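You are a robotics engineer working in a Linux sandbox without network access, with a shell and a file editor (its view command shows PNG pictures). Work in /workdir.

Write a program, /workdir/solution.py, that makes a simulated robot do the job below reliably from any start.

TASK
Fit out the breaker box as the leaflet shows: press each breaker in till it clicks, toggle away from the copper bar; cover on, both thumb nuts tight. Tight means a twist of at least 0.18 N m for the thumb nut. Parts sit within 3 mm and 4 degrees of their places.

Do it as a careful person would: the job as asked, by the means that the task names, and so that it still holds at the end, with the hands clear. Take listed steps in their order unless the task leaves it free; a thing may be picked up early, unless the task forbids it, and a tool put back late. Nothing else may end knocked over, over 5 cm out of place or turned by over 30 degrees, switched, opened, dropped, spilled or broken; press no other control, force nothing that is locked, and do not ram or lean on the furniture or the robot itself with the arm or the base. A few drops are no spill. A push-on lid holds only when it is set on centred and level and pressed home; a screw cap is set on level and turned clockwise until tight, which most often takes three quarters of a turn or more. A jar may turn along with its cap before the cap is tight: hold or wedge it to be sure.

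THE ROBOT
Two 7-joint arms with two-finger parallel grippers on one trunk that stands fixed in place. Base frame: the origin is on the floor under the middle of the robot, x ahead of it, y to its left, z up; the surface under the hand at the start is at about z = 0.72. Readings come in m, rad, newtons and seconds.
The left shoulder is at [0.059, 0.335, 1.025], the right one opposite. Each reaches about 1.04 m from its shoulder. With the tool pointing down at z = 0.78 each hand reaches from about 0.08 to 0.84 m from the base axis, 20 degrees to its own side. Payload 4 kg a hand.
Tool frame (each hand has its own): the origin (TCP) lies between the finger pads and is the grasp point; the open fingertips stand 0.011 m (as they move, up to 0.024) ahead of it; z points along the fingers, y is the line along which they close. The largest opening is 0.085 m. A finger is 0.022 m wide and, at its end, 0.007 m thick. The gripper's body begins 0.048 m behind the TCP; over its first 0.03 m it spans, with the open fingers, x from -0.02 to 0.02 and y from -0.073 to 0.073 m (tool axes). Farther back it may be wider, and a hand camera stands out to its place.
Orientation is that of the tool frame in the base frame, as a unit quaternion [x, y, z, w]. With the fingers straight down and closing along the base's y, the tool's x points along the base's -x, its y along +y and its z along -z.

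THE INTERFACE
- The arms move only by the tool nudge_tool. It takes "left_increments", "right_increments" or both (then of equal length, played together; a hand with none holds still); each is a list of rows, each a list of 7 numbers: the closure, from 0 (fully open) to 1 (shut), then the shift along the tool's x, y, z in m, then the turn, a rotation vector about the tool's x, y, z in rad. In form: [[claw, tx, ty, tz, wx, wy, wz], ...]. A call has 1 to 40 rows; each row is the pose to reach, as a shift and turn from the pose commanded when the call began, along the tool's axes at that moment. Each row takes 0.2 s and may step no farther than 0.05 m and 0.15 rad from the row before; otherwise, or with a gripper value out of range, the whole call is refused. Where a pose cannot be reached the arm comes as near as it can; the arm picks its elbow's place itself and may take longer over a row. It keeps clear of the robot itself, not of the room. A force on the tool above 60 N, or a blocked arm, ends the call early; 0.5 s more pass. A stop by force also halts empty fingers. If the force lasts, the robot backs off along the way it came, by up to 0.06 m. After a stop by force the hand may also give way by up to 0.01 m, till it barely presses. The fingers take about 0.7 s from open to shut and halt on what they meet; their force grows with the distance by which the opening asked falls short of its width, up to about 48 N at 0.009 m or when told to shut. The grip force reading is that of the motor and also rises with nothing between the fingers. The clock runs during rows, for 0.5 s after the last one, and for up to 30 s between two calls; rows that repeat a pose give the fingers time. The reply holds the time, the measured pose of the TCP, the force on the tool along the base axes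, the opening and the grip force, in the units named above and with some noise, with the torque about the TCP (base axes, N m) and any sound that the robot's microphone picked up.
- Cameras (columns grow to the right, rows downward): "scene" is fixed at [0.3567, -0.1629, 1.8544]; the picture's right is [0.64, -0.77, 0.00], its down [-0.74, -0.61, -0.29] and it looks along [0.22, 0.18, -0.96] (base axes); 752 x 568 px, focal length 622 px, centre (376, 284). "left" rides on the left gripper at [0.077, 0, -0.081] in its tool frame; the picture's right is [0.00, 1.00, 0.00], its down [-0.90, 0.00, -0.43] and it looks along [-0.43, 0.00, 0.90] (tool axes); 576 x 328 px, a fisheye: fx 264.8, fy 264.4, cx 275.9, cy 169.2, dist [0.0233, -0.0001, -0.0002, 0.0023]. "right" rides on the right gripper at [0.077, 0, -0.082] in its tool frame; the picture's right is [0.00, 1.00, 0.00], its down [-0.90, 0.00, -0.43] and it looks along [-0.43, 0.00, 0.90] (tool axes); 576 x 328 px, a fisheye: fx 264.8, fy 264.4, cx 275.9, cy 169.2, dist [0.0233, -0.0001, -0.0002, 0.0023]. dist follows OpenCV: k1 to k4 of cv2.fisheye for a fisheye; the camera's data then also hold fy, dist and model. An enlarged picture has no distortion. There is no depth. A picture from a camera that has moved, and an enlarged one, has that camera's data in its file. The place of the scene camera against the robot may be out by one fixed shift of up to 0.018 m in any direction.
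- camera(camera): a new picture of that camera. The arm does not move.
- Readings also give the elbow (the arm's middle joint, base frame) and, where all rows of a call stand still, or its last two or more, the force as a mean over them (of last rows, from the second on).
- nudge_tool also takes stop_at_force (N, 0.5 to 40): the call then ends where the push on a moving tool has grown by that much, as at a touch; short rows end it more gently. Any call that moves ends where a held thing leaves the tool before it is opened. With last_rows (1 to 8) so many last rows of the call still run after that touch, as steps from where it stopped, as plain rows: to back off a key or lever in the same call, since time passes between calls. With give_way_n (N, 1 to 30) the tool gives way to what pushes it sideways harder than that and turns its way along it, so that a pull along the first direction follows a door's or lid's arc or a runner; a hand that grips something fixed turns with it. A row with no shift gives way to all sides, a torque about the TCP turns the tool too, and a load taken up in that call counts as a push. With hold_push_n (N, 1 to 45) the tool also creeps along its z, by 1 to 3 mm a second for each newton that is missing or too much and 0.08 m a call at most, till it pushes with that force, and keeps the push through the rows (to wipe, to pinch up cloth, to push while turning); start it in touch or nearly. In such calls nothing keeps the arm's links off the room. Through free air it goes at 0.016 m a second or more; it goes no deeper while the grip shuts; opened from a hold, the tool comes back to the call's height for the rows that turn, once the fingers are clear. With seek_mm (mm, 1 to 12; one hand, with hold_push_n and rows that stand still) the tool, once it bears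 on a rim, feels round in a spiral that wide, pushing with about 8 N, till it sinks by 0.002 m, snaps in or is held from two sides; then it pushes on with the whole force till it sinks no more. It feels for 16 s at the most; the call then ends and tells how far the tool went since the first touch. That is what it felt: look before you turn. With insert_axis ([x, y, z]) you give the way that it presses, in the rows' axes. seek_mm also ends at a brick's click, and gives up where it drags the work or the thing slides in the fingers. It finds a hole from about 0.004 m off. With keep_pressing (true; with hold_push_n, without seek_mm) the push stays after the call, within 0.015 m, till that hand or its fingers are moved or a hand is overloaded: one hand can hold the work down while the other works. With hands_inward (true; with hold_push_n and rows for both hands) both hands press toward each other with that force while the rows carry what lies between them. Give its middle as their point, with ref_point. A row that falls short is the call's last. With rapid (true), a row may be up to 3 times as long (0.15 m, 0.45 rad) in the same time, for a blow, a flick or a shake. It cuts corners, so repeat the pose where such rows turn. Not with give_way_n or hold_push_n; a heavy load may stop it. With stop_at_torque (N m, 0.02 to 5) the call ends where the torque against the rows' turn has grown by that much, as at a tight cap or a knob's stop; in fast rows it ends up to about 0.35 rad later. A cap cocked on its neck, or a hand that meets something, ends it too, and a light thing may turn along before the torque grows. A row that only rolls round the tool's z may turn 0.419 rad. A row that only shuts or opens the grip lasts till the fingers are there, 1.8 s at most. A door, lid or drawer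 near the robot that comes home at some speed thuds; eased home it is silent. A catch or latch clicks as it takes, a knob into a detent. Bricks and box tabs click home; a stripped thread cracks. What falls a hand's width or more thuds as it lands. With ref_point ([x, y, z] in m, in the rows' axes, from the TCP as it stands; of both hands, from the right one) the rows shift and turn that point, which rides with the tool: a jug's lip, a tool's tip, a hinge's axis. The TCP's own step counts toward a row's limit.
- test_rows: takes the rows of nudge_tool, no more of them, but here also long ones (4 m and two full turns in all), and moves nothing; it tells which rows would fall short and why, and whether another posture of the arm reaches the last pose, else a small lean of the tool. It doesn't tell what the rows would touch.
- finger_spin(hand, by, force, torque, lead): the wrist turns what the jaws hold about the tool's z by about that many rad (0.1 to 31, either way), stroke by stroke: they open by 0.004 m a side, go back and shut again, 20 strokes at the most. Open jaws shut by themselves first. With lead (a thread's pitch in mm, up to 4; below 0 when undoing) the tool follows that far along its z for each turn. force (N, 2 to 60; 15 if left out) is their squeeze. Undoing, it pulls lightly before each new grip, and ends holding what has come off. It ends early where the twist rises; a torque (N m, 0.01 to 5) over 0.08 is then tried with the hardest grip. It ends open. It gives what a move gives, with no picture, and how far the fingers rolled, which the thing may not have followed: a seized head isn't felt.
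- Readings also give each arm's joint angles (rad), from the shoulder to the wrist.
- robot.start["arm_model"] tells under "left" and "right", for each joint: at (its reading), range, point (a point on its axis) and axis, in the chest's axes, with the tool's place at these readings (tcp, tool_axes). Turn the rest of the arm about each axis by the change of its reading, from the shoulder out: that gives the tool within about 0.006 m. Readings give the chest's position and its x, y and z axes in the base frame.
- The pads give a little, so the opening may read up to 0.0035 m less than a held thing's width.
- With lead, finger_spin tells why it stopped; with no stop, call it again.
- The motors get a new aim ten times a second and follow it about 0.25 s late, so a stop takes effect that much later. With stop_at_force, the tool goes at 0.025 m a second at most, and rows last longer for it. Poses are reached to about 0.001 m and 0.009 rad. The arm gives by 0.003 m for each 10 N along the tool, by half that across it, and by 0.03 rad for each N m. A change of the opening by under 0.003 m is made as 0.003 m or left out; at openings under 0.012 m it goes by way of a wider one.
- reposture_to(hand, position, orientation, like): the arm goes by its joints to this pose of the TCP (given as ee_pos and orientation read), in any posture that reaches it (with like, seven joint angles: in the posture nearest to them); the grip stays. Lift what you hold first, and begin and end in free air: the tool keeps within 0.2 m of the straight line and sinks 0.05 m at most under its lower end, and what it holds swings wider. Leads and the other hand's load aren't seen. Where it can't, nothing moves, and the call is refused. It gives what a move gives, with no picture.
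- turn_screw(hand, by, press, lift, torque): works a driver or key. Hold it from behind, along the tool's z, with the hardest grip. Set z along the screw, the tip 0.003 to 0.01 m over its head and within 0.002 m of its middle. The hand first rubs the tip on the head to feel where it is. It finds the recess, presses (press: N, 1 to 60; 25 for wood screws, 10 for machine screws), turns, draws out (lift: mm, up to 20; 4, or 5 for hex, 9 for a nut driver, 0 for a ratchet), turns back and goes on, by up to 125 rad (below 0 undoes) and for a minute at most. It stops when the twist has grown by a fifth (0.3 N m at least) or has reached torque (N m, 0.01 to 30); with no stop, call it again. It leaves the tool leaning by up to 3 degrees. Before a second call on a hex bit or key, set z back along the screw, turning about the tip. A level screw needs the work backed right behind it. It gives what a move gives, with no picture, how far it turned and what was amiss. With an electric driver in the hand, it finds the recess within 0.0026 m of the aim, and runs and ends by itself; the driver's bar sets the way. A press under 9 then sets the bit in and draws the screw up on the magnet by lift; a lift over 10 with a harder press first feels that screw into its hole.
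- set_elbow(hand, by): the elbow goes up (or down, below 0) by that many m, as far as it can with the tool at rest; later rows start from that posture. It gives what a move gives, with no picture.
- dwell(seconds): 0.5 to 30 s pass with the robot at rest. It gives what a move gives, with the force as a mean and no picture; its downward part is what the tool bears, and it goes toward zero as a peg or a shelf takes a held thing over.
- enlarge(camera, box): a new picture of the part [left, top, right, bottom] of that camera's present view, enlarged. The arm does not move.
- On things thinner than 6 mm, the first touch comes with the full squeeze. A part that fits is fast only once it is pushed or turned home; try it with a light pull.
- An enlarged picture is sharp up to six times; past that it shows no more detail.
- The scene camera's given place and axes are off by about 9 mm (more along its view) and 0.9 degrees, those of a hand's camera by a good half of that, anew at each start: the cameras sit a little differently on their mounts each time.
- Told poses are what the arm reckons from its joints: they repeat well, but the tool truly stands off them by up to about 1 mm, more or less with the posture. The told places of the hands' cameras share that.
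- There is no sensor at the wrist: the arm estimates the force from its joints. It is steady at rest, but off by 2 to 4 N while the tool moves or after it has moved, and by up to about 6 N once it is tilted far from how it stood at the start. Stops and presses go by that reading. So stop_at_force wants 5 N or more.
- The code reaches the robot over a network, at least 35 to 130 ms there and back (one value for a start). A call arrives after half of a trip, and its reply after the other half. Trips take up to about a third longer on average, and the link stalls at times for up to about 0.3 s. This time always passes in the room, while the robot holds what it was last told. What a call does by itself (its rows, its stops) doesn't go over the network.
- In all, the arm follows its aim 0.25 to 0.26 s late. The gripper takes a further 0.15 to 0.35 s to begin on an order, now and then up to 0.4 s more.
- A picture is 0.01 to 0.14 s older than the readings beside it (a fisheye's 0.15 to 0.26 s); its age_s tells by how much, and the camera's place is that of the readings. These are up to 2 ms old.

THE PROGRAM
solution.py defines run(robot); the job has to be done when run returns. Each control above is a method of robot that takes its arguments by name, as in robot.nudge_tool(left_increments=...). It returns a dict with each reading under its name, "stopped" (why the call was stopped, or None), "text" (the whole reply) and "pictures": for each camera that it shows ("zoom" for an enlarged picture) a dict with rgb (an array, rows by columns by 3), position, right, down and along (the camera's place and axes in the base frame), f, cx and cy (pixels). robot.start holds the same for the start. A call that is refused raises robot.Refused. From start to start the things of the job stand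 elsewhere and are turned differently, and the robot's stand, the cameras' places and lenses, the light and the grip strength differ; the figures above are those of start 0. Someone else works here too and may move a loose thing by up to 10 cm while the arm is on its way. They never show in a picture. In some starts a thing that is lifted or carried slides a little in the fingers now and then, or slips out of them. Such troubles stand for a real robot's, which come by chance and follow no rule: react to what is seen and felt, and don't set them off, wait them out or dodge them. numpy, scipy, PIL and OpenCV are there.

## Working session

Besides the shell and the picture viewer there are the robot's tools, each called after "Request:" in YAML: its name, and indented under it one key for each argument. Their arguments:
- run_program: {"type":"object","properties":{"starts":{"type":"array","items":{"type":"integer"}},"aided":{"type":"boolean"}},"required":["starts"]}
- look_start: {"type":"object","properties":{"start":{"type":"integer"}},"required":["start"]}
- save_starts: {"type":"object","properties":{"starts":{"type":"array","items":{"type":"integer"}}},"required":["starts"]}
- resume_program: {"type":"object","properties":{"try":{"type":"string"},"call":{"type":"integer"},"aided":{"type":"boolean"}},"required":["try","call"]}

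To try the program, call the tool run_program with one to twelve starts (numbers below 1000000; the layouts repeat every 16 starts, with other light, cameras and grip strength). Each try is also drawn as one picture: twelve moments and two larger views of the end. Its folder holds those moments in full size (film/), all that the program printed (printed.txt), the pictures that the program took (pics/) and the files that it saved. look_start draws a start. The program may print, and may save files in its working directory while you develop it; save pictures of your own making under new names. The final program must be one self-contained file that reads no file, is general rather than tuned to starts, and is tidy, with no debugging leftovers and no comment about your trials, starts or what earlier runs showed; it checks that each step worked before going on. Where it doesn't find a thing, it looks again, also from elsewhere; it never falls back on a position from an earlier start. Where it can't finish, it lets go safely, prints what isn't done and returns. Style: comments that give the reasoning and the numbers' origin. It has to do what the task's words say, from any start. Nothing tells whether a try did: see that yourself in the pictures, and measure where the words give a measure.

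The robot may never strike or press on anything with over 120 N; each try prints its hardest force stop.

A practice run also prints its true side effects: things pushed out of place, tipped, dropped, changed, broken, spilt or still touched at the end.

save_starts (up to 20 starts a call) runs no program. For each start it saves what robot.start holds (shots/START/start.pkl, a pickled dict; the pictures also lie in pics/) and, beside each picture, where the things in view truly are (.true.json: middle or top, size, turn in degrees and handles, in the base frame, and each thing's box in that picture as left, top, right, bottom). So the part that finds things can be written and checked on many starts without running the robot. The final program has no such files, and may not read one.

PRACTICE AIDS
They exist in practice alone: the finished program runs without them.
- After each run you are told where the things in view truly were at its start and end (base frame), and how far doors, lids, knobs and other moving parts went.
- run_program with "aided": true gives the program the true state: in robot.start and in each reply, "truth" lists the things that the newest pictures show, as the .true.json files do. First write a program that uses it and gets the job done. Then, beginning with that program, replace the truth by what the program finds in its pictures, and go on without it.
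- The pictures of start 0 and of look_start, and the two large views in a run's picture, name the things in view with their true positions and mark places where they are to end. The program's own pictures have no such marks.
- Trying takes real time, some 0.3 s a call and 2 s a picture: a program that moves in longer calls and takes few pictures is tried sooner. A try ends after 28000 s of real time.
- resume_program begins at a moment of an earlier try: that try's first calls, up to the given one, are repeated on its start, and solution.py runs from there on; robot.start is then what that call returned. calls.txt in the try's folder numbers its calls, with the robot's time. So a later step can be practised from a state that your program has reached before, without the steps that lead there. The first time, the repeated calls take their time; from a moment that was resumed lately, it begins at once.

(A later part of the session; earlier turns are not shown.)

```bash
cd /workdir && cat src/p5_bench.py
```

```text
# ---------------------------------------------------------------------------- the bench

# How far a thing may be off where it was last seen, and where it is taken to lie flat.
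SLIGHT = [3 * MM] * 3 + [4 * DEG] * 3
FLAT = [3 * MM, 3 * MM, 1 * MM, 0.05 * DEG, 0.05 * DEG, 3 * DEG]
ON_STUD = [1.5 * MM, 1.5 * MM, 4 * MM, 0.05 * DEG, 0.05 * DEG, 0.05 * DEG]
SHOVED = [15 * MM, 15 * MM, 0.02 * MM, 0.01 * DEG, 0.01 * DEG, 10 * DEG]
FINE = (5, 4, 3, 2, 1.5, 1, 1)
REACH = (0.2, -0.75), (0.95, 0.75)         # no hand gets at what lies beyond these corners


class Bench:
    """What is known of the things on the table, and the moves and looks that keep it true."""

    def __init__(self, robot):
        readings = {key: value for key, value in robot.start.items() if key != "pictures"}
        self.hands = [Hand(robot, name, readings) for name in ("left", "right")]
        self.table = 0.72                  # as told, till the box has been measured
        self.box = self.board = None
        self.fixed, self.loose = [], []
        self.wanted = [*ROW, COVER_KIND, NUT_KIND, NUT_KIND]
        self.overlooked = 0                # how many parts the last full search did not find
        self.doubt = 0                     # how often the latest trouble has come before
        self.chance = np.random.default_rng(0)

    def doubted(self, costs):
        """When a trouble repeats itself, chance gets a say, so that another way is tried."""
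        return costs + self.chance.uniform(0, 0.6 * self.doubt, np.shape(costs))

    def things(self, but=None):
        return [thing for thing in self.fixed + self.loose if thing is not but]

    def screens(self, but=None):
        """The things that may hide another."""
        held = [hand.load for hand in self.hands if hand.load]
        return [thing for thing in self.things() + held if thing not in (but, self.board)]

    def terrain(self, but=None):
        return Terrain(self.things(but), self.table)

    # ------------------------------------------------------------------ moving

    @staticmethod
    def berth(hand):
        """Where a hand waits, out of the other's way."""
        return shift(0.38, 0.47 * hand.side, 1.02) @ turn(z=hand.side * np.pi / 2) @ FINGERS_DOWN

    def travel(self, hand, target):
        for other in self.hands:
            if other is not hand and gap(other.tool, self.berth(other))[0] > 0.03:
                self.move(other, self.berth(other))
        self.move(hand, target)

    def move(self, hand, target):
        """Takes a hand over everything to a pose in free air."""
        for attempt in range(3):
            way = self.way(hand, target)
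            if way is not None:
                if way[0, 2, 3] > hand.commanded[2, 3] + 8 * MM:
                    hand.play([way[0]])    # a call of its own, so that the corner isn't cut
                reply = hand.play([*way[1:], target], settle=1, stride=0.035 if hand.load else 0.045)
                self.mind_load(hand, reply)
                if not reply["stopped"] and not hand.is_at(target):
                    hand.commanded = hand.tool
                    hand.play([target], settle=1)
                if hand.is_at(target):
                    return
            if attempt < 2:
                self.unwind(hand)
        raise Trouble(f"the {hand.name} hand does not get to {target[:3, 3].round(2)}")

    def way(self, hand, target):
        if hand.is_at(target, 15 * MM, 10 * DEG):
            return np.array([hand.commanded, target])
        terrain, points = self.terrain(), hand_points(round(hand.read("grip_width") / MM), OPEN / MM)
        if hand.load:
            points = np.vstack([points, apply(hand.hold, hand.load.shape.skin)])
        ways = (lifted(way, terrain, points) for way in ways_to(hand, target))
        return next((way for way in ways if can_follow(hand, way)), None)

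    def unwind(self, hand):
        """Brings an arm back to an easy posture, high over the near side of the table."""
        high = shift(z=max(1.0 - hand.tool[2, 3], 0)) @ hand.tool
        hand.commanded = hand.tool
        hand.play([high])
        high[:2, 3] = 0.45, 0.3 * hand.side
        hand.play([high])
        target = pose((0.45, 0.3 * hand.side, 1.05), self.berth(hand)[:3, :3])
        reply = hand.call("reposture_to", hand=hand.name, position=target[:3, 3].tolist(),
                          orientation=Rotation.from_matrix(target[:3, :3]).as_quat().tolist(),
                          like=hand.kinematics.solve([target])[0][0].tolist())
        hand.commanded = hand.tool
        self.mind_load(hand, reply)

    def mind_load(self, hand, reply):
        """Keeps the held thing's pose up to date, and notices when the fingers have lost their grip."""
        thing = hand.load
        if thing:
            thing.pose = hand.tool @ hand.hold
            if ("left the tool" in (reply["stopped"] or "")
                    or hand.read("grip_width") < (hand.grasp.width - 6) * MM):
                if hand.set_opening(0) < 2 * MM:
                    hand.load = None
                raise Trouble(f"the {thing.kind.name} slipped in the {hand.name} hand", thing.middle)

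    # ------------------------------------------------------------------ looking

    def look_at(self, point, distance, radius=1.0, hands=None, earlier=(), slant=0.0):
        """Takes a picture of a point from a pose that is easy to get to.

        The line of sight slants from the upright by about the given angle, and differs
        from those of the earlier views. The point lies 10 degrees over the camera's axis,
        well clear of the fingers.
        """
        sight, terrain, options = np.array([0, -np.sin(10 * DEG), np.cos(10 * DEG)]), self.terrain(), []
        for hand in hands or [hand for hand in self.hands if not hand.load]:
            ahead = apply(hand.lens, distance * sight)
            tools = np.array([shift(*point) @ turn(z=yaw) @ FINGERS_DOWN @ turn(roll * DEG, pitch * DEG) @ shift(*-ahead)
                              for yaw in np.arange(12) * 30 * DEG
                              for roll, pitch in product((-25, -12, 0, 12, 25), (-15, 0, 15))])
            lines = (tools @ hand.lens)[:, :3, :3] @ sight
            costs = hand.kinematics.solve(tools)[1] + 4 * np.abs(np.arccos(-lines[:, 2].clip(-1, 1)) - slant)
            costs += [2 * length + 0.4 * angle for length, angle in (gap(hand.commanded, tool) for tool in tools)]
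            for view in earlier:
                costs += 6 * ramp(lines @ unit(point - view.camera[:3, 3]), np.cos(35 * DEG), 1)
            costs[terrain.headroom(tools, hand_points(OPEN / MM))[-1] < 15 * MM] = np.inf
            costs = self.doubted(costs)
            options.append((costs.min(), hand, tools[costs.argmin()]))
        cost, hand, tool = min(options, key=lambda option: option[0])
        if not np.isfinite(cost):
            return []
        hand.opening = OPEN
        self.travel(hand, tool)
        return [hand.look(point, radius)]

    def find_box(self):
        """Finds the box, and sets both cameras right by it."""
        for hand in self.hands:
            if hand.read("grip_width") < OPEN - 1 * MM:
                hand.set_opening(OPEN)
            views, trials = [hand.look()], []
            for x, y in product((-6 * MM, 0, 6 * MM), repeat=2):
                hand.mount = shift(x, y)
                trials.append((calibrate(hand, views, None, (6, 6, 4, 2, 1, 1), [1] * 6)[1], hand.mount))
            hand.mount = max(trials, key=lambda trial: trial[0])[1]
        views = [hand.first_view for hand in self.hands]
        for y in (None, 0.0, 0.25, -0.25, 0.45, -0.45):
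            if y is not None:
                views = self.look_at(np.array([0.58, y, self.table]), 0.36)
            found = find(BOX_KIND, views, (0.6, 0), (0.3, 0.6), self.table + 12 * MM) if views else []
            if found:
                break
        else:
            raise Trouble("the box is nowhere to be seen")
        self.box = found[0]
        self.fixed = [self.box]
        self.box.pose[2, 3] = np.mean([self.tune_camera(hand) for hand in self.hands[::-1]])
        self.table = self.box.pose[2, 3] - 12 * MM

    def tune_camera(self, hand):
        """Looks at the box with the hand turned three ways, for the camera's mount and colour cast.

        Gives the height of the box's base.
        """
        for _ in range(3):
            views = []
            for yaw in hand.side * np.array([0, 80, 150]) * DEG:
                # Drawn toward the hand's own side, the nearest of these poses that it reaches.
                centre = turn(z=yaw)[:3, 0] * -0.02 + self.box.middle * [1, 1, 0] + [0, 0, self.table + 0.24]
                tools = [shift(*centre + back * np.array([-1, 0.6 * hand.side, 0])) @ turn(z=yaw) @ FINGERS_DOWN
                         for back in np.arange(0, 0.16, 0.02)]
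                reached = np.flatnonzero(np.isfinite(hand.kinematics.solve(tools)[1]))
                if len(reached):
                    self.travel(hand, tools[reached[0]])
                    views.append(hand.look())
            mount = hand.mount
            found = find(BOX_KIND, views[-1:], self.box.middle, (0.14, 0.14), self.box.pose[2, 3])
            start = levelled((found or [self.box])[0].pose)
            place, support = calibrate(hand, views, start, (6, 5, 3, 2, 1.5, 1.5, 1.5),
                                       [0.01, 0.01, 0.01, 1e-5, 1e-5, 0.05])
            self.box.pose = place
            if min(fit(BOX, place, [view], FLAT, (1.5,))[1] for view in views) > 0.6:
                break
            hand.mount = mount             # the views disagree: the box may have been moved between them
        else:
            raise Trouble(f"the {hand.name} camera's pictures of the box don't agree")
        # The box's tabs are a neutral grey.
        tabs = apply(place, lattice((-142, -120, 120, 142), (-9, 9), (BOX_TOP,)))
        grey = np.median(np.vstack([view.sample(view.rgb, view.project(tabs))[view.shows(tabs)]
                                    for view in views]), axis=0)
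        hand.balance = np.float32(grey.mean() / grey)
        return place[2, 3]

    def sweep(self, again=0):
        """Pictures of the whole board and the table round it; with again, from other sides."""
        frame, views = (self.board or self.box).pose, []
        for along in np.arange(0.45, -0.5, -0.13) * (1 if self.hands[1].tool[1, 3] > -0.3 else -1):
            for across in ((0.03,), (-0.12, 0.14), (0.14, -0.12))[min(again, 2)]:
                point = apply(frame, (along, across, 0))
                hand = self.hands[int(point[1] < 0)]
                views += self.look_at(point, 0.33 - 0.03 * again, hands=[hand], slant=15 * DEG * (again > 1))
        return views

    def find_fixtures(self, views):
        """The board and the leaflet, looked for first where they are in the kit."""
        for shape, offset in ((BOARD, (40, 45, -12)), (LEAFLET, (40, 210, -12))):
            best, guess = (0, None), self.box.pose @ shift(*np.array(offset) * MM)
            for x, y in sorted(product(np.arange(-4, 5) * 0.03, repeat=2), key=np.linalg.norm):
                place, support = fit(shape, guess @ shift(x, y), views, [0.02, 0.02, 1e-4, 1e-4, 1e-4, 0.03],
                                     (18, 10, 5, 3, 2), self.screens())
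                best = max(best, (support, place), key=lambda pair: pair[0])
                if support > 0.4:
                    break
            self.fixed.append(Thing(None, best[1], shape))
            self.board = self.board or self.fixed[-1]

    def missing(self, *kinds):
        """How many parts of these kinds, or of any, are still to go in and not known."""
        known = [thing.kind for thing in self.loose + [hand.load for hand in self.hands if hand.load]]
        return sum(self.wanted.count(kind) - known.count(kind) for kind in kinds or set(self.wanted))

    def look_round(self, point, distance, radius=1.0, count=2):
        """Pictures of a point from several sides."""
        views = []
        for _ in range(count):
            views += self.look_at(point, distance, radius, earlier=views, slant=20 * DEG * bool(views))
        return views

    def take_stock(self, near=None):
        """Makes sure that every part is known: looks round a point, then over all the table."""
        if near is not None:
            point = np.r_[near[:2], self.table + 0.02]
            views = self.look_round(point, 0.3)
            self.update(views)
            if self.missing() > self.overlooked:
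                views += self.look_at(point, 0.28, earlier=views, slant=20 * DEG)
                self.update(views, fallen=True)
        for again in range(3):
            if self.missing() <= self.overlooked:
                return
            views = self.sweep(again)
            if self.board is None:
                self.find_fixtures(views)
            self.update(views, fallen=again == 2)
        self.overlooked = self.missing()

    def update(self, views, fallen=False):
        """Checks the known things against the views, and looks in them for those missing.

        What may have fallen is also looked for aslant, on another part and on the box.
        """
        if not views:
            return
        self.check_box(views)
        for thing in list(self.loose):
            if self.in_sight(thing, views) and not self.confirm(thing, views):
                self.loose.remove(thing)
        eyes = np.array([view.camera[:2, 3] for view in views])
        low, high = np.clip([eyes.min(axis=0) - 0.3, eyes.max(axis=0) + 0.3], *REACH)
        for kind in dict.fromkeys(self.wanted):
            searches = [(20 if kind is COVER_KIND else 7, False), (80, False), (30, False), (12, True), (60, True)]
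            for height, aslant in searches if fallen else searches[:1]:
                if self.missing(kind):
                    for thing in find(kind, views, (low + high) / 2, (high - low) / 2, self.table + height * MM,
                                      self.screens(), self.missing(kind), aslant):
                        if self.missing(kind):
                            self.admit(thing, views)

    def admit(self, thing, views):
        """Adds a thing to the known ones, if two pictures bear it out.

        What a single one shows may be something else, farther along its line of sight.
        """
        views = best_views(views, thing.middle, self.screens())
        self.loose.append(thing)
        if len(views) < 2:
            views += self.look_round(thing.middle, 0.27, thing.shape.radius + 60 * MM)
        if len(views) < 2 or not self.confirm(thing, views):
            self.loose.remove(thing)

    def in_sight(self, thing, views):
        corners = apply(thing.pose, thing.shape.corners)
        return any(view.shows(corners, self.screens(thing)).mean() > 0.7 for view in views)

    def confirm(self, thing, views):
        """Fits a thing anew, if it is still about where it was."""
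        kind, others = thing.kind, self.screens(thing)
        views = best_views(views, thing.middle, others)
        value, place = merit(kind, thing.pose, views, SLIGHT, FINE, others)
        # A nut looks much the same in many poses, so it is always held against the others.
        if value < 0.8 or kind is NUT_KIND:
            low = apply(thing.pose, thing.shape.corners)[:, 2].min()
            rivals = find(kind, views, thing.middle, [thing.shape.radius + 20 * MM] * 2, low, others)
            for rival_value, rival in ([merit(kind, thing.pose, views, ROUGH, (9, 6, 4, 2.5, 1.5, 1), others)]
                                       + [merit(kind, rival.pose, views, SLIGHT, FINE, others) for rival in rivals]):
                if rival_value > value + 0.04:
                    value, place = rival_value, rival
        if value < SURE:
            return False
        if kind is NUT_KIND:
            place = right_way_up(place, views[0])
            value = merit(kind, place, views, SLIGHT, (1,), others)[0]
        # One view tells little of height and tilt. So what may lie flat on the table or on
        # the board is taken to do so, unless that fits worse.
        for rest in kind.rests:
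            level = turn(*swing(place[:3, :3] @ rest[2, :3], (0, 0, 1)))
            if gap(level, np.eye(4))[1] < 8 * DEG:
                flat = moved(place, to_vector(level), thing.shape.middle)
                low = apply(flat, thing.shape.corners)[:, 2].min()
                floor = min((self.table, self.table + 12 * MM), key=lambda z: abs(z - low))
                flat = shift(z=(floor - low) * (abs(floor - low) < 4.5 * MM)) @ flat
                flat_value, flat = merit(kind, flat, views, FLAT, (3, 2, 1.5, 1), others)
                place = flat if flat_value > value - 0.04 else place
        thing.pose = place
        return True

    def check_box(self, views):
        """Fits the box anew where the views show enough of it, and tells whether they do."""
        box, others = self.box, self.screens(self.box)
        views = sorted(views, key=lambda view: -len(view.visible_edges(box.shape, box.pose, others)))[:3]
        if not views or len(views[0].visible_edges(box.shape, box.pose, others)) < 60:
            return False
        for x, y in sorted(product(np.arange(-7, 8) * 0.015, repeat=2), key=np.linalg.norm):
            reaches = (12, 8, 5, 3, 2, 1.5) if x or y else (4, 3, 2, 1.5, 1)
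            place, support = fit(box.shape, box.pose @ shift(x, y), views, SHOVED, reaches, others)
            if support > (0.7 if x or y else 0.55):
                break
        else:
            return False
        # The rim's two edges lie 2.7 mm apart, and a fit may take the one for the other.
        for x, y in ((2.7, 0), (-2.7, 0), (0, 2.7), (0, -2.7)):
            other = fit(box.shape, place @ shift(x * MM, y * MM), views, SHOVED, (1.5, 1, 1), others)
            place, support = max((place, support), other, key=lambda pair: pair[1])
        box.pose = levelled(place)
        return True
```

```bash
cd /workdir && cat src/p6_job.py
```

```text
# ---------------------------------------------------------------------------- handling

class Handler(Bench):
    """Picks things up, turns them round by way of the table, and sets them down."""

    def __init__(self, robot):
        super().__init__(robot)
        self.failed = {}                   # grasps that went wrong, by thing

    def free_spots(self, kind):
        """Spots on the bare table in front of the board, the nearest to the robot's middle first."""
        terrain = self.terrain()
        along, across = kind.shape.radius + 10 * MM, min(kind.shape.radius + 10 * MM, 85 * MM)
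        around = block(np.linspace(-along, along, 25), np.linspace(-across, across, 15), (0,))
        frames = [self.board.pose @ shift(x, -0.255) for x in np.arange(-7, 8) * 0.06]
        return sorted((frame[:3, 3] for frame in frames
                       if terrain.heights[terrain.cells(apply(frame, around))].max() < self.table + 1 * MM),
                      key=lambda spot: abs(spot[1]))[:6:2]

    def resting_places(self, kind):
        """Poses at those spots: upright, or in one of two ways from which it can be stood up."""
        yaws = heading(self.board.pose) + np.arange(0, 360, 180 if kind is COVER_KIND else 45) * DEG
        return np.array([shift(spot[0], spot[1], self.table) @ turn(z=yaw)
                         @ shift(*-apply(rest, kind.shape.middle)[:2]) @ rest
                         for spot, rest, yaw in product(self.free_spots(kind), kind.rests[:3], yaws)]).reshape(-1, 4, 4)

    def fetch(self, kind, seat, lift):
        """Gets a part into a hand, held as it goes in, and that high over its seat in the box."""
        for _ in range(12):
            goal = self.box.pose @ seat
            plan = Plan(self.hands, self.terrain(), kind, goal, self.resting_places(kind))
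            hand = self.pick_best(plan, kind)
            for _ in range(4):
                if hand is None or not self.held_right(hand, goal):
                    break
                self.travel(hand, shift(z=lift) @ goal @ inverse(hand.hold))
                self.aim(hand)
                before, goal = goal, self.box.pose @ seat
                if self.held_right(hand, goal) and gap(before, goal)[0] < 8 * MM:
                    return hand
            if hand:
                self.set_aside(hand, plan.places[1:], plan.value[1:])
        raise Trouble(f"the {kind.name} would not be held the right way")

    def pick_best(self, plan, kind):
        """Picks up the part of a kind that is easiest to get to the plan's goal. Gives the hand."""
        # A grasp that leads nowhere is the last resort: the part is then put down as it hangs.
        options, onward = [], np.minimum(plan.onward, 25)
        for thing in self.loose:
            if thing.kind is kind:
                costs = self.doubted(self.pick_costs(plan, thing, onward))
                for hand, grasp in self.failed.get(thing, []):
                    costs[self.hands.index(hand), plan.grasps.index(grasp)] += 3
                h, g = np.unravel_index(costs.argmin(), costs.shape)
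                # One that has fallen on the box or into it is in the way there, and goes first.
                astray = np.all(np.abs(apply(inverse(self.box.pose), thing.middle)[:2]) < BOX.bounds[1, :2])
                options.append((costs.min() - 30 * astray, self.hands[h], thing, plan.grasps[g]))
        if not options:
            self.overlooked = 0
            raise Trouble(f"no {kind.name} is to be seen")
        cost, hand, thing, grasp = min(options, key=lambda option: option[0])
        if not np.isfinite(cost):
            return self.make_room(thing)
        return hand if self.pick(hand, thing, grasp) else None

    def pick_costs(self, plan, thing, onward):
        """What each hand and grasp costs. Of the poses that look alike, the thing is given the best."""
        place, yaws = thing.pose, [0]
        if thing.kind is COVER_KIND:
            yaws = [np.pi * (place[:3, 0] @ self.box.pose[:3, 0] < 0)]
        if thing.kind is NUT_KIND:         # at its resting places, its x points up
            on_face = abs(place[2, 2]) > 0.98
            yaws = np.arange(12) * 30 * DEG if on_face else [np.arctan2(place[2, 1], place[2, 0])]
        places = np.array([place @ turn(z=yaw) for yaw in yaws])
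        costs = plan.costs(self.terrain(thing), places) + onward[:, :, None]
        best = costs.min(axis=(0, 1)).argmin()
        thing.pose = places[best]
        return costs[:, :, best]

    def make_room(self, blocked):
        """Sets aside the nearest neighbour that can be taken."""
        for thing in sorted(self.loose, key=lambda thing: np.linalg.norm(thing.middle - blocked.middle)):
            if thing is not blocked and np.linalg.norm(thing.middle - blocked.middle) < thing.shape.radius + 0.1:
                places = self.resting_places(thing.kind)
                plan = Plan(self.hands, self.terrain(), thing.kind, self.box.pose, places)
                costs = self.pick_costs(plan, thing, plan.costs(self.terrain(), places).min(axis=2, initial=np.inf))
                if np.isfinite(costs.min()):
                    h, g = np.unravel_index(costs.argmin(), costs.shape)
                    if self.pick(self.hands[h], thing, plan.grasps[g]):
                        self.set_aside(self.hands[h], places, 0)
                    return
        self.loose.remove(blocked)         # it may not be what it seemed, and is looked for anew
        raise Trouble(f"no hand gets at the {blocked.kind.name}", blocked.middle)

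    def pick(self, hand, thing, grasp):
        """Takes a thing, unless a last look shows that it isn't where the plan had it."""
        planned, hand.opening = thing.pose, OPEN
        failed = self.failed.setdefault(thing, [])
        failed.append((hand, grasp))       # till it has worked
        self.travel(hand, HOVER @ planned @ grasp.tool @ ENTRY)
        view = hand.look(thing.middle, thing.shape.radius + 25 * MM)
        if not self.confirm(thing, [view]):
            self.loose.remove(thing)
            self.take_stock(thing.middle)
            return False
        if thing.kind is NUT_KIND:         # any turn about its axis looks the same
            thing.pose = thing.pose @ turn(z=heading(inverse(thing.pose) @ planned))
        if np.any(np.greater(gap(planned, thing.pose), (5 * MM, 6 * DEG))):
            failed.pop()
            return False
        tool = thing.pose @ grasp.tool
        hand.commanded, hand.opening = view.tool, grasp.opening * MM
        hand.play([shift(z=30 * MM) @ tool @ ENTRY], settle=3)
        if not hand.feel(tool @ ENTRY, 8)["stopped"]:
            hand.feel(tool, 8)
        if not hand.is_at(tool):
            hand.play([tool @ ENTRY])
            raise Trouble(f"the fingers met something on their way to the {thing.kind.name}", thing.middle)
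        width = hand.set_opening(0)
        if abs(width - grasp.width * MM) > 4 * MM:
            hand.set_opening(grasp.opening * MM)
            hand.play([tool @ ENTRY])
            raise Trouble(f"the grip on the {thing.kind.name} is {width / MM:.0f} mm wide", thing.middle)
        del self.failed[thing]
        self.loose.remove(thing)
        hand.load, hand.hold, hand.grasp = thing, inverse(grasp.tool), grasp
        self.lift(hand, 35 * MM)
        self.check_hold(hand)
        return True

    def lift(self, hand, height):
        """Goes straight up. What turns out to be caught is let go rather than torn at."""
        target = shift(z=height) @ hand.commanded
        self.mind_load(hand, hand.play([target], settle=1, stop_at_force=20))
        if hand.load and hand.tool[2, 3] < target[2, 3] - 8 * MM:
            thing = hand.load
            self.let_go(hand)
            raise Trouble(f"the {thing.kind.name} is caught on something", thing.middle)

    def check_hold(self, hand, view=None):
        """Measures how the held thing sits in the fingers; it may have slid or swung between the pads.

        Tells whether the picture showed that.
        """
        thing = hand.load
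        view = view or hand.look(apply(hand.tool @ hand.hold, thing.shape.middle), thing.shape.radius + 20 * MM)
        leeway = [4 * MM, 0.3 * MM, 4 * MM, (3 if thing.kind is COVER_KIND else 0.4) * DEG, 8 * DEG, 0.4 * DEG]
        pads, others = shift(z=fingertip(hand.grasp.width * MM) - 8 * MM), self.screens(thing)
        due = len(view.visible_edges(thing.shape, view.tool @ inverse(hand.grasp.tool), others))
        best, hold = 0.45, None            # a white breaker that mirrors the wood rates only 0.55
        for slide in sorted(product((0, -11, 11, -24, 24, -42, 42), (0, -6, 6, -12, 12), (0, 6, -6, 12)),
                            key=np.linalg.norm):
            angle, x, z = slide
            guess = view.tool @ pads @ shift(x * MM, 0, z * MM) @ turn(y=angle * DEG) @ inverse(pads) @ hand.hold
            place, support = fit(thing.shape, guess, [view], leeway, (4, 3, 2, 1, 0.7, 0.7), others, view.tool[:3, :3])
            # A pose that shows few edges is easily borne out, and the longer a slide, the rarer.
            support *= min(len(view.visible_edges(thing.shape, place, others)) / max(due, 1), 1) ** 0.5
            support -= 0.003 * np.linalg.norm(slide)
            if support > best:
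                best, hold = support, inverse(view.tool) @ place
            if best > (0.8 if any(slide) else 0.7):
                break
        if hold is not None:
            hand.hold, thing.pose = hold, view.tool @ hold
        return hold is not None

    def held_right(self, hand, goal):
        """Whether the hand holds its load as it has to go in, and reaches the goal with it."""
        slide = to_vector(hand.hold @ hand.grasp.tool)
        # The pads take 21 mm of a cover's handle, 13 of a breaker's nose and 9 of a nut.
        sideways, down, lean = {COVER_KIND: (12, 10, 10), NUT_KIND: (2, 3.5, 4)}.get(hand.load.kind, (2.5, 6, 4))
        tool = goal @ inverse(hand.hold)
        return (hand.grasp.final and abs(slide[0]) < sideways * MM and slide[2] < down * MM and abs(slide[4]) < lean * DEG
                and np.isfinite(hand.kinematics.solve([tool, HOVER @ tool])[1]).all())

    def set_aside(self, hand, places, values):
        """Sets the held thing down at the best of the places, and lets go."""
        thing, terrain, grasp = hand.load, self.terrain(), hand.grasp
        values = self.doubted(values + np.zeros(len(places)))
        for _ in range(4):
            hold = hand.hold
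            costs = values + grasp_costs([hand], terrain, places @ inverse(hold), hand_points(grasp.width, grasp.opening))[0]
            if not np.isfinite(costs.min(initial=np.inf)):
                return self.put_down(hand)
            place = places[costs.argmin()]
            self.travel(hand, shift(z=25 * MM) @ place @ inverse(hold))
            self.check_hold(hand)
            if gap(hold, hand.hold)[1] < 3 * DEG:
                break
        hand.commanded = hand.tool
        height = self.lower(hand, shift(z=-1.5 * MM) @ place)
        self.let_go(hand)
        thing.pose = place
        self.loose.append(thing)
        if height > 10 * MM:
            raise Trouble(f"the {thing.kind.name} touched down too early", thing.middle)

    def put_down(self, hand):
        """Lowers whatever the fingers hold onto the table just as it hangs, and looks how it has come to lie."""
        thing, tilt = hand.load, pose(rotation=hand.tool[:3, :3])
        tools = [shift(spot[0], spot[1], self.table + 0.13) @ turn(z=yaw * DEG) @ tilt
                 for yaw in (0, 45, -45, 90, -90, 135, -135, 180) for spot in self.free_spots(thing.kind)]
        reached = [tool for tool in tools if np.isfinite(hand.kinematics.solve([tool, shift(z=-0.1) @ tool])[1]).all()]
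        if reached:
            self.travel(hand, reached[0])
        room = self.terrain().headroom([hand.commanded], hand_points(hand.grasp.width, hand.grasp.opening))[0, 0]
        hand.feel(shift(z=2 * MM - room) @ hand.commanded, 6)
        where = hand.tool[:3, 3]
        self.let_go(hand)
        self.take_stock(where)

    def let_go(self, hand):
        hand.set_opening(hand.grasp.opening * MM)
        hand.load, hand.commanded = None, hand.tool
        entry = hand.commanded @ ENTRY
        hand.play([entry, entry, HOVER @ entry], stride=0.02)

    def free_hands(self):
        """Takes both hands up from the work, and sets down what they hold."""
        for hand in self.hands:
            hand.commanded = hand.tool
            if hand.load and abs(hand.read("grip_width") / MM - hand.grasp.width) > 5:
                hand.grasp = Grasp((0, 0, 0), (0, 0, -1), (0, 1, 0), round(hand.read("grip_width") / MM), 0.0)
            if hand.tool[2, 3] < self.table + 0.19:
                self.lift(hand, self.table + 0.2 - hand.tool[2, 3])
            if hand.load and self.check_hold(hand):
                self.set_aside(hand, self.resting_places(hand.load.kind), 0)
            elif hand.load:
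                self.put_down(hand)

    def aim(self, hand):
        """Measures the held part and the box in one picture, so that the arm's own errors drop out."""
        view = hand.look()
        hand.commanded = view.tool
        if not self.check_hold(hand, view):
            raise Trouble(f"the {hand.load.kind.name} does not sit in the fingers as it should")
        if not self.check_box([view]):
            raise Trouble("the box is not where it was", self.box.middle)

    def lower(self, hand, place, force=6):
        """Moves the held part to a pose till it touches, and tells how high over that it ended."""
        self.mind_load(hand, hand.feel(place @ inverse(hand.hold), force, 4.5 * MM))
        return hand.load.pose[2, 3] - place[2, 3]

    @staticmethod
    def is_fast(hand):
        """Eases off, and tries the held part with a light pull.

        4 mm of the arm's give make 10 N at most, which leaves the box standing.
        """
        hand.play([hand.commanded], settle=7, hold_push_n=1)
        hand.commanded = start = hand.tool
        hand.play([shift(z=4 * MM) @ start], settle=3)
        rise = hand.tool[2, 3] - start[2, 3]
        if rise < 1.8 * MM:
            hand.play([start], settle=2)
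        return rise < 1.8 * MM


# ---------------------------------------------------------------------------- the job

class Job(Handler):
    """The steps of the leaflet."""

    def __init__(self, robot):
        super().__init__(robot)
        self.widths, self.covered, self.nuts = [], False, []       # what the box holds
        self.steps = [("finding the parts", self.prepare),
                      *((f"the {kind.name} in place {k + 1}", partial(self.fit_breaker, kind))
                        for k, kind in enumerate(ROW)),
                      ("the cover", self.put_cover_on),
                      ("the left thumb nut", partial(self.fit_nut, -1)),
                      ("the right thumb nut", partial(self.fit_nut, 1))]

    def insist(self, step):
        """Does a step; after trouble it frees the hands, looks again and starts over."""
        texts, where, self.doubt = [], None, 0
        while len(texts) < 14:
            try:
                if texts and self.board:
                    self.free_hands()
                    self.take_stock(where)
                step()
                return True
            except (Trouble, ValueError) as trouble:           # the latter: a fit with nothing to go by
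                print(f"Trouble: {trouble}.")
                where, self.doubt = getattr(trouble, "where", None), texts.count(str(trouble))
                texts.append(str(trouble))
        return False

    def finish(self):
        """Lets go of everything and takes the hands away from the work."""
        for action in (self.free_hands, self.free_hands,
                       *(partial(self.move, hand, self.berth(hand)) for hand in self.hands)):
            try:
                action()
            except Trouble as trouble:
                print(f"Trouble: {trouble}.")

    def prepare(self):
        self.find_box()
        self.take_stock()

    def note(self, kind):
        """Notes that a part has become one with the box."""
        self.wanted.remove(kind)
        self.box.shape = box_shape(self.widths, self.covered, self.nuts)

    def fit_breaker(self, kind):
        seat = shift(*slot_seat(sum(self.widths), kind.slots) * MM)
        hand = self.fetch(kind, seat, 85 * MM)
        hand.clicked = False
        # It comes down 2.5 mm clear of its neighbour, to just over the 5.5 mm high dividers.
        clear = shift(2.5 * MM * bool(self.widths))
        if self.lower(hand, self.box.pose @ seat @ clear @ shift(z=16 * MM), 8) > 3 * MM:
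            raise Trouble(f"the {kind.name} met something over its slot", self.box.middle)
        for aside in (0, 1.2, -1.2):
            self.aim(hand)
            goal = self.box.pose @ seat @ shift(aside * MM)
            if not self.held_right(hand, goal):
                raise Trouble(f"the {kind.name} has slid in the fingers")
            self.lower(hand, shift(z=10 * MM) @ goal, 10)
            # In its slot it meets the clip 2 mm over its seat; on a divider it stands 7 mm over.
            if self.lower(hand, shift(z=-1 * MM) @ goal) < 5 * MM:
                break
            self.lower(hand, shift(z=16 * MM) @ goal @ clear, 20)
        else:
            raise Trouble(f"the {kind.name} does not go down into its slot", self.box.middle)
        for push in (14, 22, 30, 38, 45):  # a push fit takes up to 45 N
            if not hand.clicked:
                hand.play([hand.commanded], settle=7, hold_push_n=push)
        if not hand.clicked:               # the arm gives 3 mm for 10 N, so this makes it 53 N
            hand.play([shift(z=-2.5 * MM) @ hand.commanded], settle=3)
        hand.play([hand.commanded], settle=9, hold_push_n=2)
        if not hand.clicked and not self.is_fast(hand):
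            raise Trouble(f"the {kind.name} did not click in", self.box.middle)
        self.widths.append(kind.slots)
        self.note(kind)
        self.let_go(hand)

    def put_cover_on(self):
        seat = shift(z=BOX_TOP * MM)
        self.check_box(self.look_at(self.box.middle, 0.28))
        hand = self.fetch(COVER_KIND, seat, 32 * MM)
        # Its holes leave the studs 1.5 mm all round. On a stud or a breaker it stands 11 mm high.
        for x, y in ((0, 0), (0, 1.5), (0, -1.5), (1.5, 0), (-1.5, 0)):
            self.lower(hand, self.box.pose @ seat @ shift(x * MM, y * MM, 16 * MM), 10)
            if self.lower(hand, self.box.pose @ seat @ shift(x * MM, y * MM, -1.5 * MM)) < 4.5 * MM:
                break
            self.lower(hand, self.box.pose @ seat @ shift(z=25 * MM), 20)
            self.aim(hand)
        else:
            raise Trouble("the cover does not go down over the studs", self.box.middle)
        cover = hand.load
        self.let_go(hand)
        self.loose.append(cover)
        for look in (lambda: [hand.look()], lambda: self.look_round(self.box.middle, 0.28)):
            views = look()
            self.check_box(views)
            if self.confirm(cover, views) and np.all(np.less(gap(self.box.pose @ seat, cover.pose), (4 * MM, 1.5 * DEG))):
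                self.loose.remove(cover)
                self.covered = True
                return self.note(COVER_KIND)
        raise Trouble("the cover does not lie flat on the box", self.box.middle)

    def fit_nut(self, side):
        seat = shift(side * STUD_X * MM, 0, NUT_SEAT * MM)
        if side not in self.nuts:
            self.start_nut(seat)
            self.nuts.append(side)
            self.note(NUT_KIND)
        self.tighten(self.find_on_stud(side, seat))
        if (inverse(self.box.pose @ seat) @ self.find_on_stud(side, seat))[2, 3] > 2.5 * MM:
            raise Trouble("the thumb nut is not down on the cover")

    def start_nut(self, seat):
        """Sets a nut on a stud and turns it till the thread has taken it."""
        top = seat @ shift(z=(STUD_TOP - NUT_SEAT) * MM)
        for nut in self.loose:             # one that was lost on the stud may be fast on it
            place = inverse(self.box.pose @ top) @ nut.pose
            if nut.kind is NUT_KIND and np.linalg.norm(place[:2, 3]) < 3 * MM and place[2, 2] > 0.98:
                return self.loose.remove(nut)
        hand = self.fetch(NUT_KIND, top, 25 * MM)
        # The last joint is wound back far enough for a turn of 2 rad.
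        back = turn(z=max(hand.read("joint angles")[6] + 2.2 - JOINT_HIGH[6], 0))
        # The thread takes a nut that is up to 2.5 mm off the stud's axis.
        for x, y in ((0, 0), (2, 0), (-2, 0), (0, 2), (0, -2)):
            self.lower(hand, self.box.pose @ top @ shift(z=18 * MM) @ back, 20)
            self.aim(hand)
            goal = self.box.pose @ top @ shift(x * MM, y * MM) @ back
            if not self.held_right(hand, goal):
                raise Trouble("the thumb nut has slid in the fingers")
            self.lower(hand, shift(z=5 * MM) @ goal, 10)
            self.lower(hand, shift(z=-6 * MM) @ goal)
            hand.play([hand.commanded], settle=5, hold_push_n=6)
            nut = hand.commanded @ hand.hold
            self.mind_load(hand, hand.play([nut @ turn(z=-angle) @ inverse(hand.hold) for angle in np.linspace(0, 2, 16)],
                                           hold_push_n=6))
            if self.is_fast(hand):
                return self.let_go(hand)
            self.lift(hand, 12 * MM)
        raise Trouble("the thumb nut does not take the thread", hand.load.middle)

    def find_on_stud(self, side, seat):
        """The pose of a nut that was put on its stud, as seen from two sides."""
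        views = self.look_round(apply(self.box.pose @ seat, NUT.middle), 0.2, 0.12)
        self.check_box(views)
        value, place = max((merit(NUT_KIND, self.box.pose @ seat @ shift(z=height * MM), views, ON_STUD, FINE, ())
                            for height in (0, THREAD / 2, THREAD)), key=lambda pair: pair[0])
        if value > SURE:
            return place
        if self.doubt:                     # not there at a second look either
            self.nuts.remove(side)
            self.wanted.append(NUT_KIND)
            self.box.shape = box_shape(self.widths, self.covered, self.nuts)
        raise Trouble("the thumb nut is not on its stud", place[:3, 3])

    def tighten(self, nut):
        """Runs the nut at a pose down its thread, and tightens it."""
        # With the tips 9 mm over the hub's end, the fingers turn over the breakers' noses.
        grasps = [grasp for grasp in GRASPS[NUT_KIND] if grasp.final]
        tools = np.array([nut @ shift(z=1.5 * MM) @ grasp.tool for grasp in grasps])
        costs = self.doubted(grasp_costs(self.hands, None, tools, None, free=True)
                             + [[2 * gap(hand.tool, tool)[0] + 0.2 * gap(hand.tool, tool)[1] for tool in tools]
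                                for hand in self.hands])
        h, g = np.unravel_index(costs.argmin(), costs.shape)
        hand, tool = self.hands[h], tools[g]
        hand.grasp, hand.opening = grasps[g], grasps[g].opening * MM
        self.travel(hand, shift(z=35 * MM) @ tool)
        view = hand.look(apply(nut, NUT.middle), 40 * MM)
        value, seen = merit(NUT_KIND, nut, [view], FLAT, FINE, ())
        hand.commanded, tool = view.tool, shift(*(seen - nut)[:2, 3]) @ tool
        if value > SURE:
            hand.play([shift(z=20 * MM) @ tool], settle=1)
            hand.feel(tool, 8)
        if not hand.is_at(tool):
            raise Trouble("the fingers do not get round the thumb nut")
        # 0.18 N m are asked for. The wrist's reckoning is good to 0.1, and the pads slip from 0.5.
        for _ in range(6):
            reply = hand.call("finger_spin", hand=hand.name, by=31, lead=1.0, torque=0.3)
            tight = "torque" in (reply["stopped"] or "") and reply["fingers rolled"] < 1.5
            if tight:
                hand.call("finger_spin", hand=hand.name, by=1.5, lead=1.0, torque=0.4)
                break
        hand.commanded, hand.opening = hand.tool, hand.read("grip_width")
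        self.let_go(hand)
        if not tight:
            raise Trouble("the thumb nut does not get tight")


def run(robot):
    job = Job(robot)
    while job.steps and job.insist(job.steps[0][1]):
        job.steps.pop(0)
    job.finish()
    print("Not done: " + ", ".join(name for name, _ in job.steps) if job.steps else "Done.")
```

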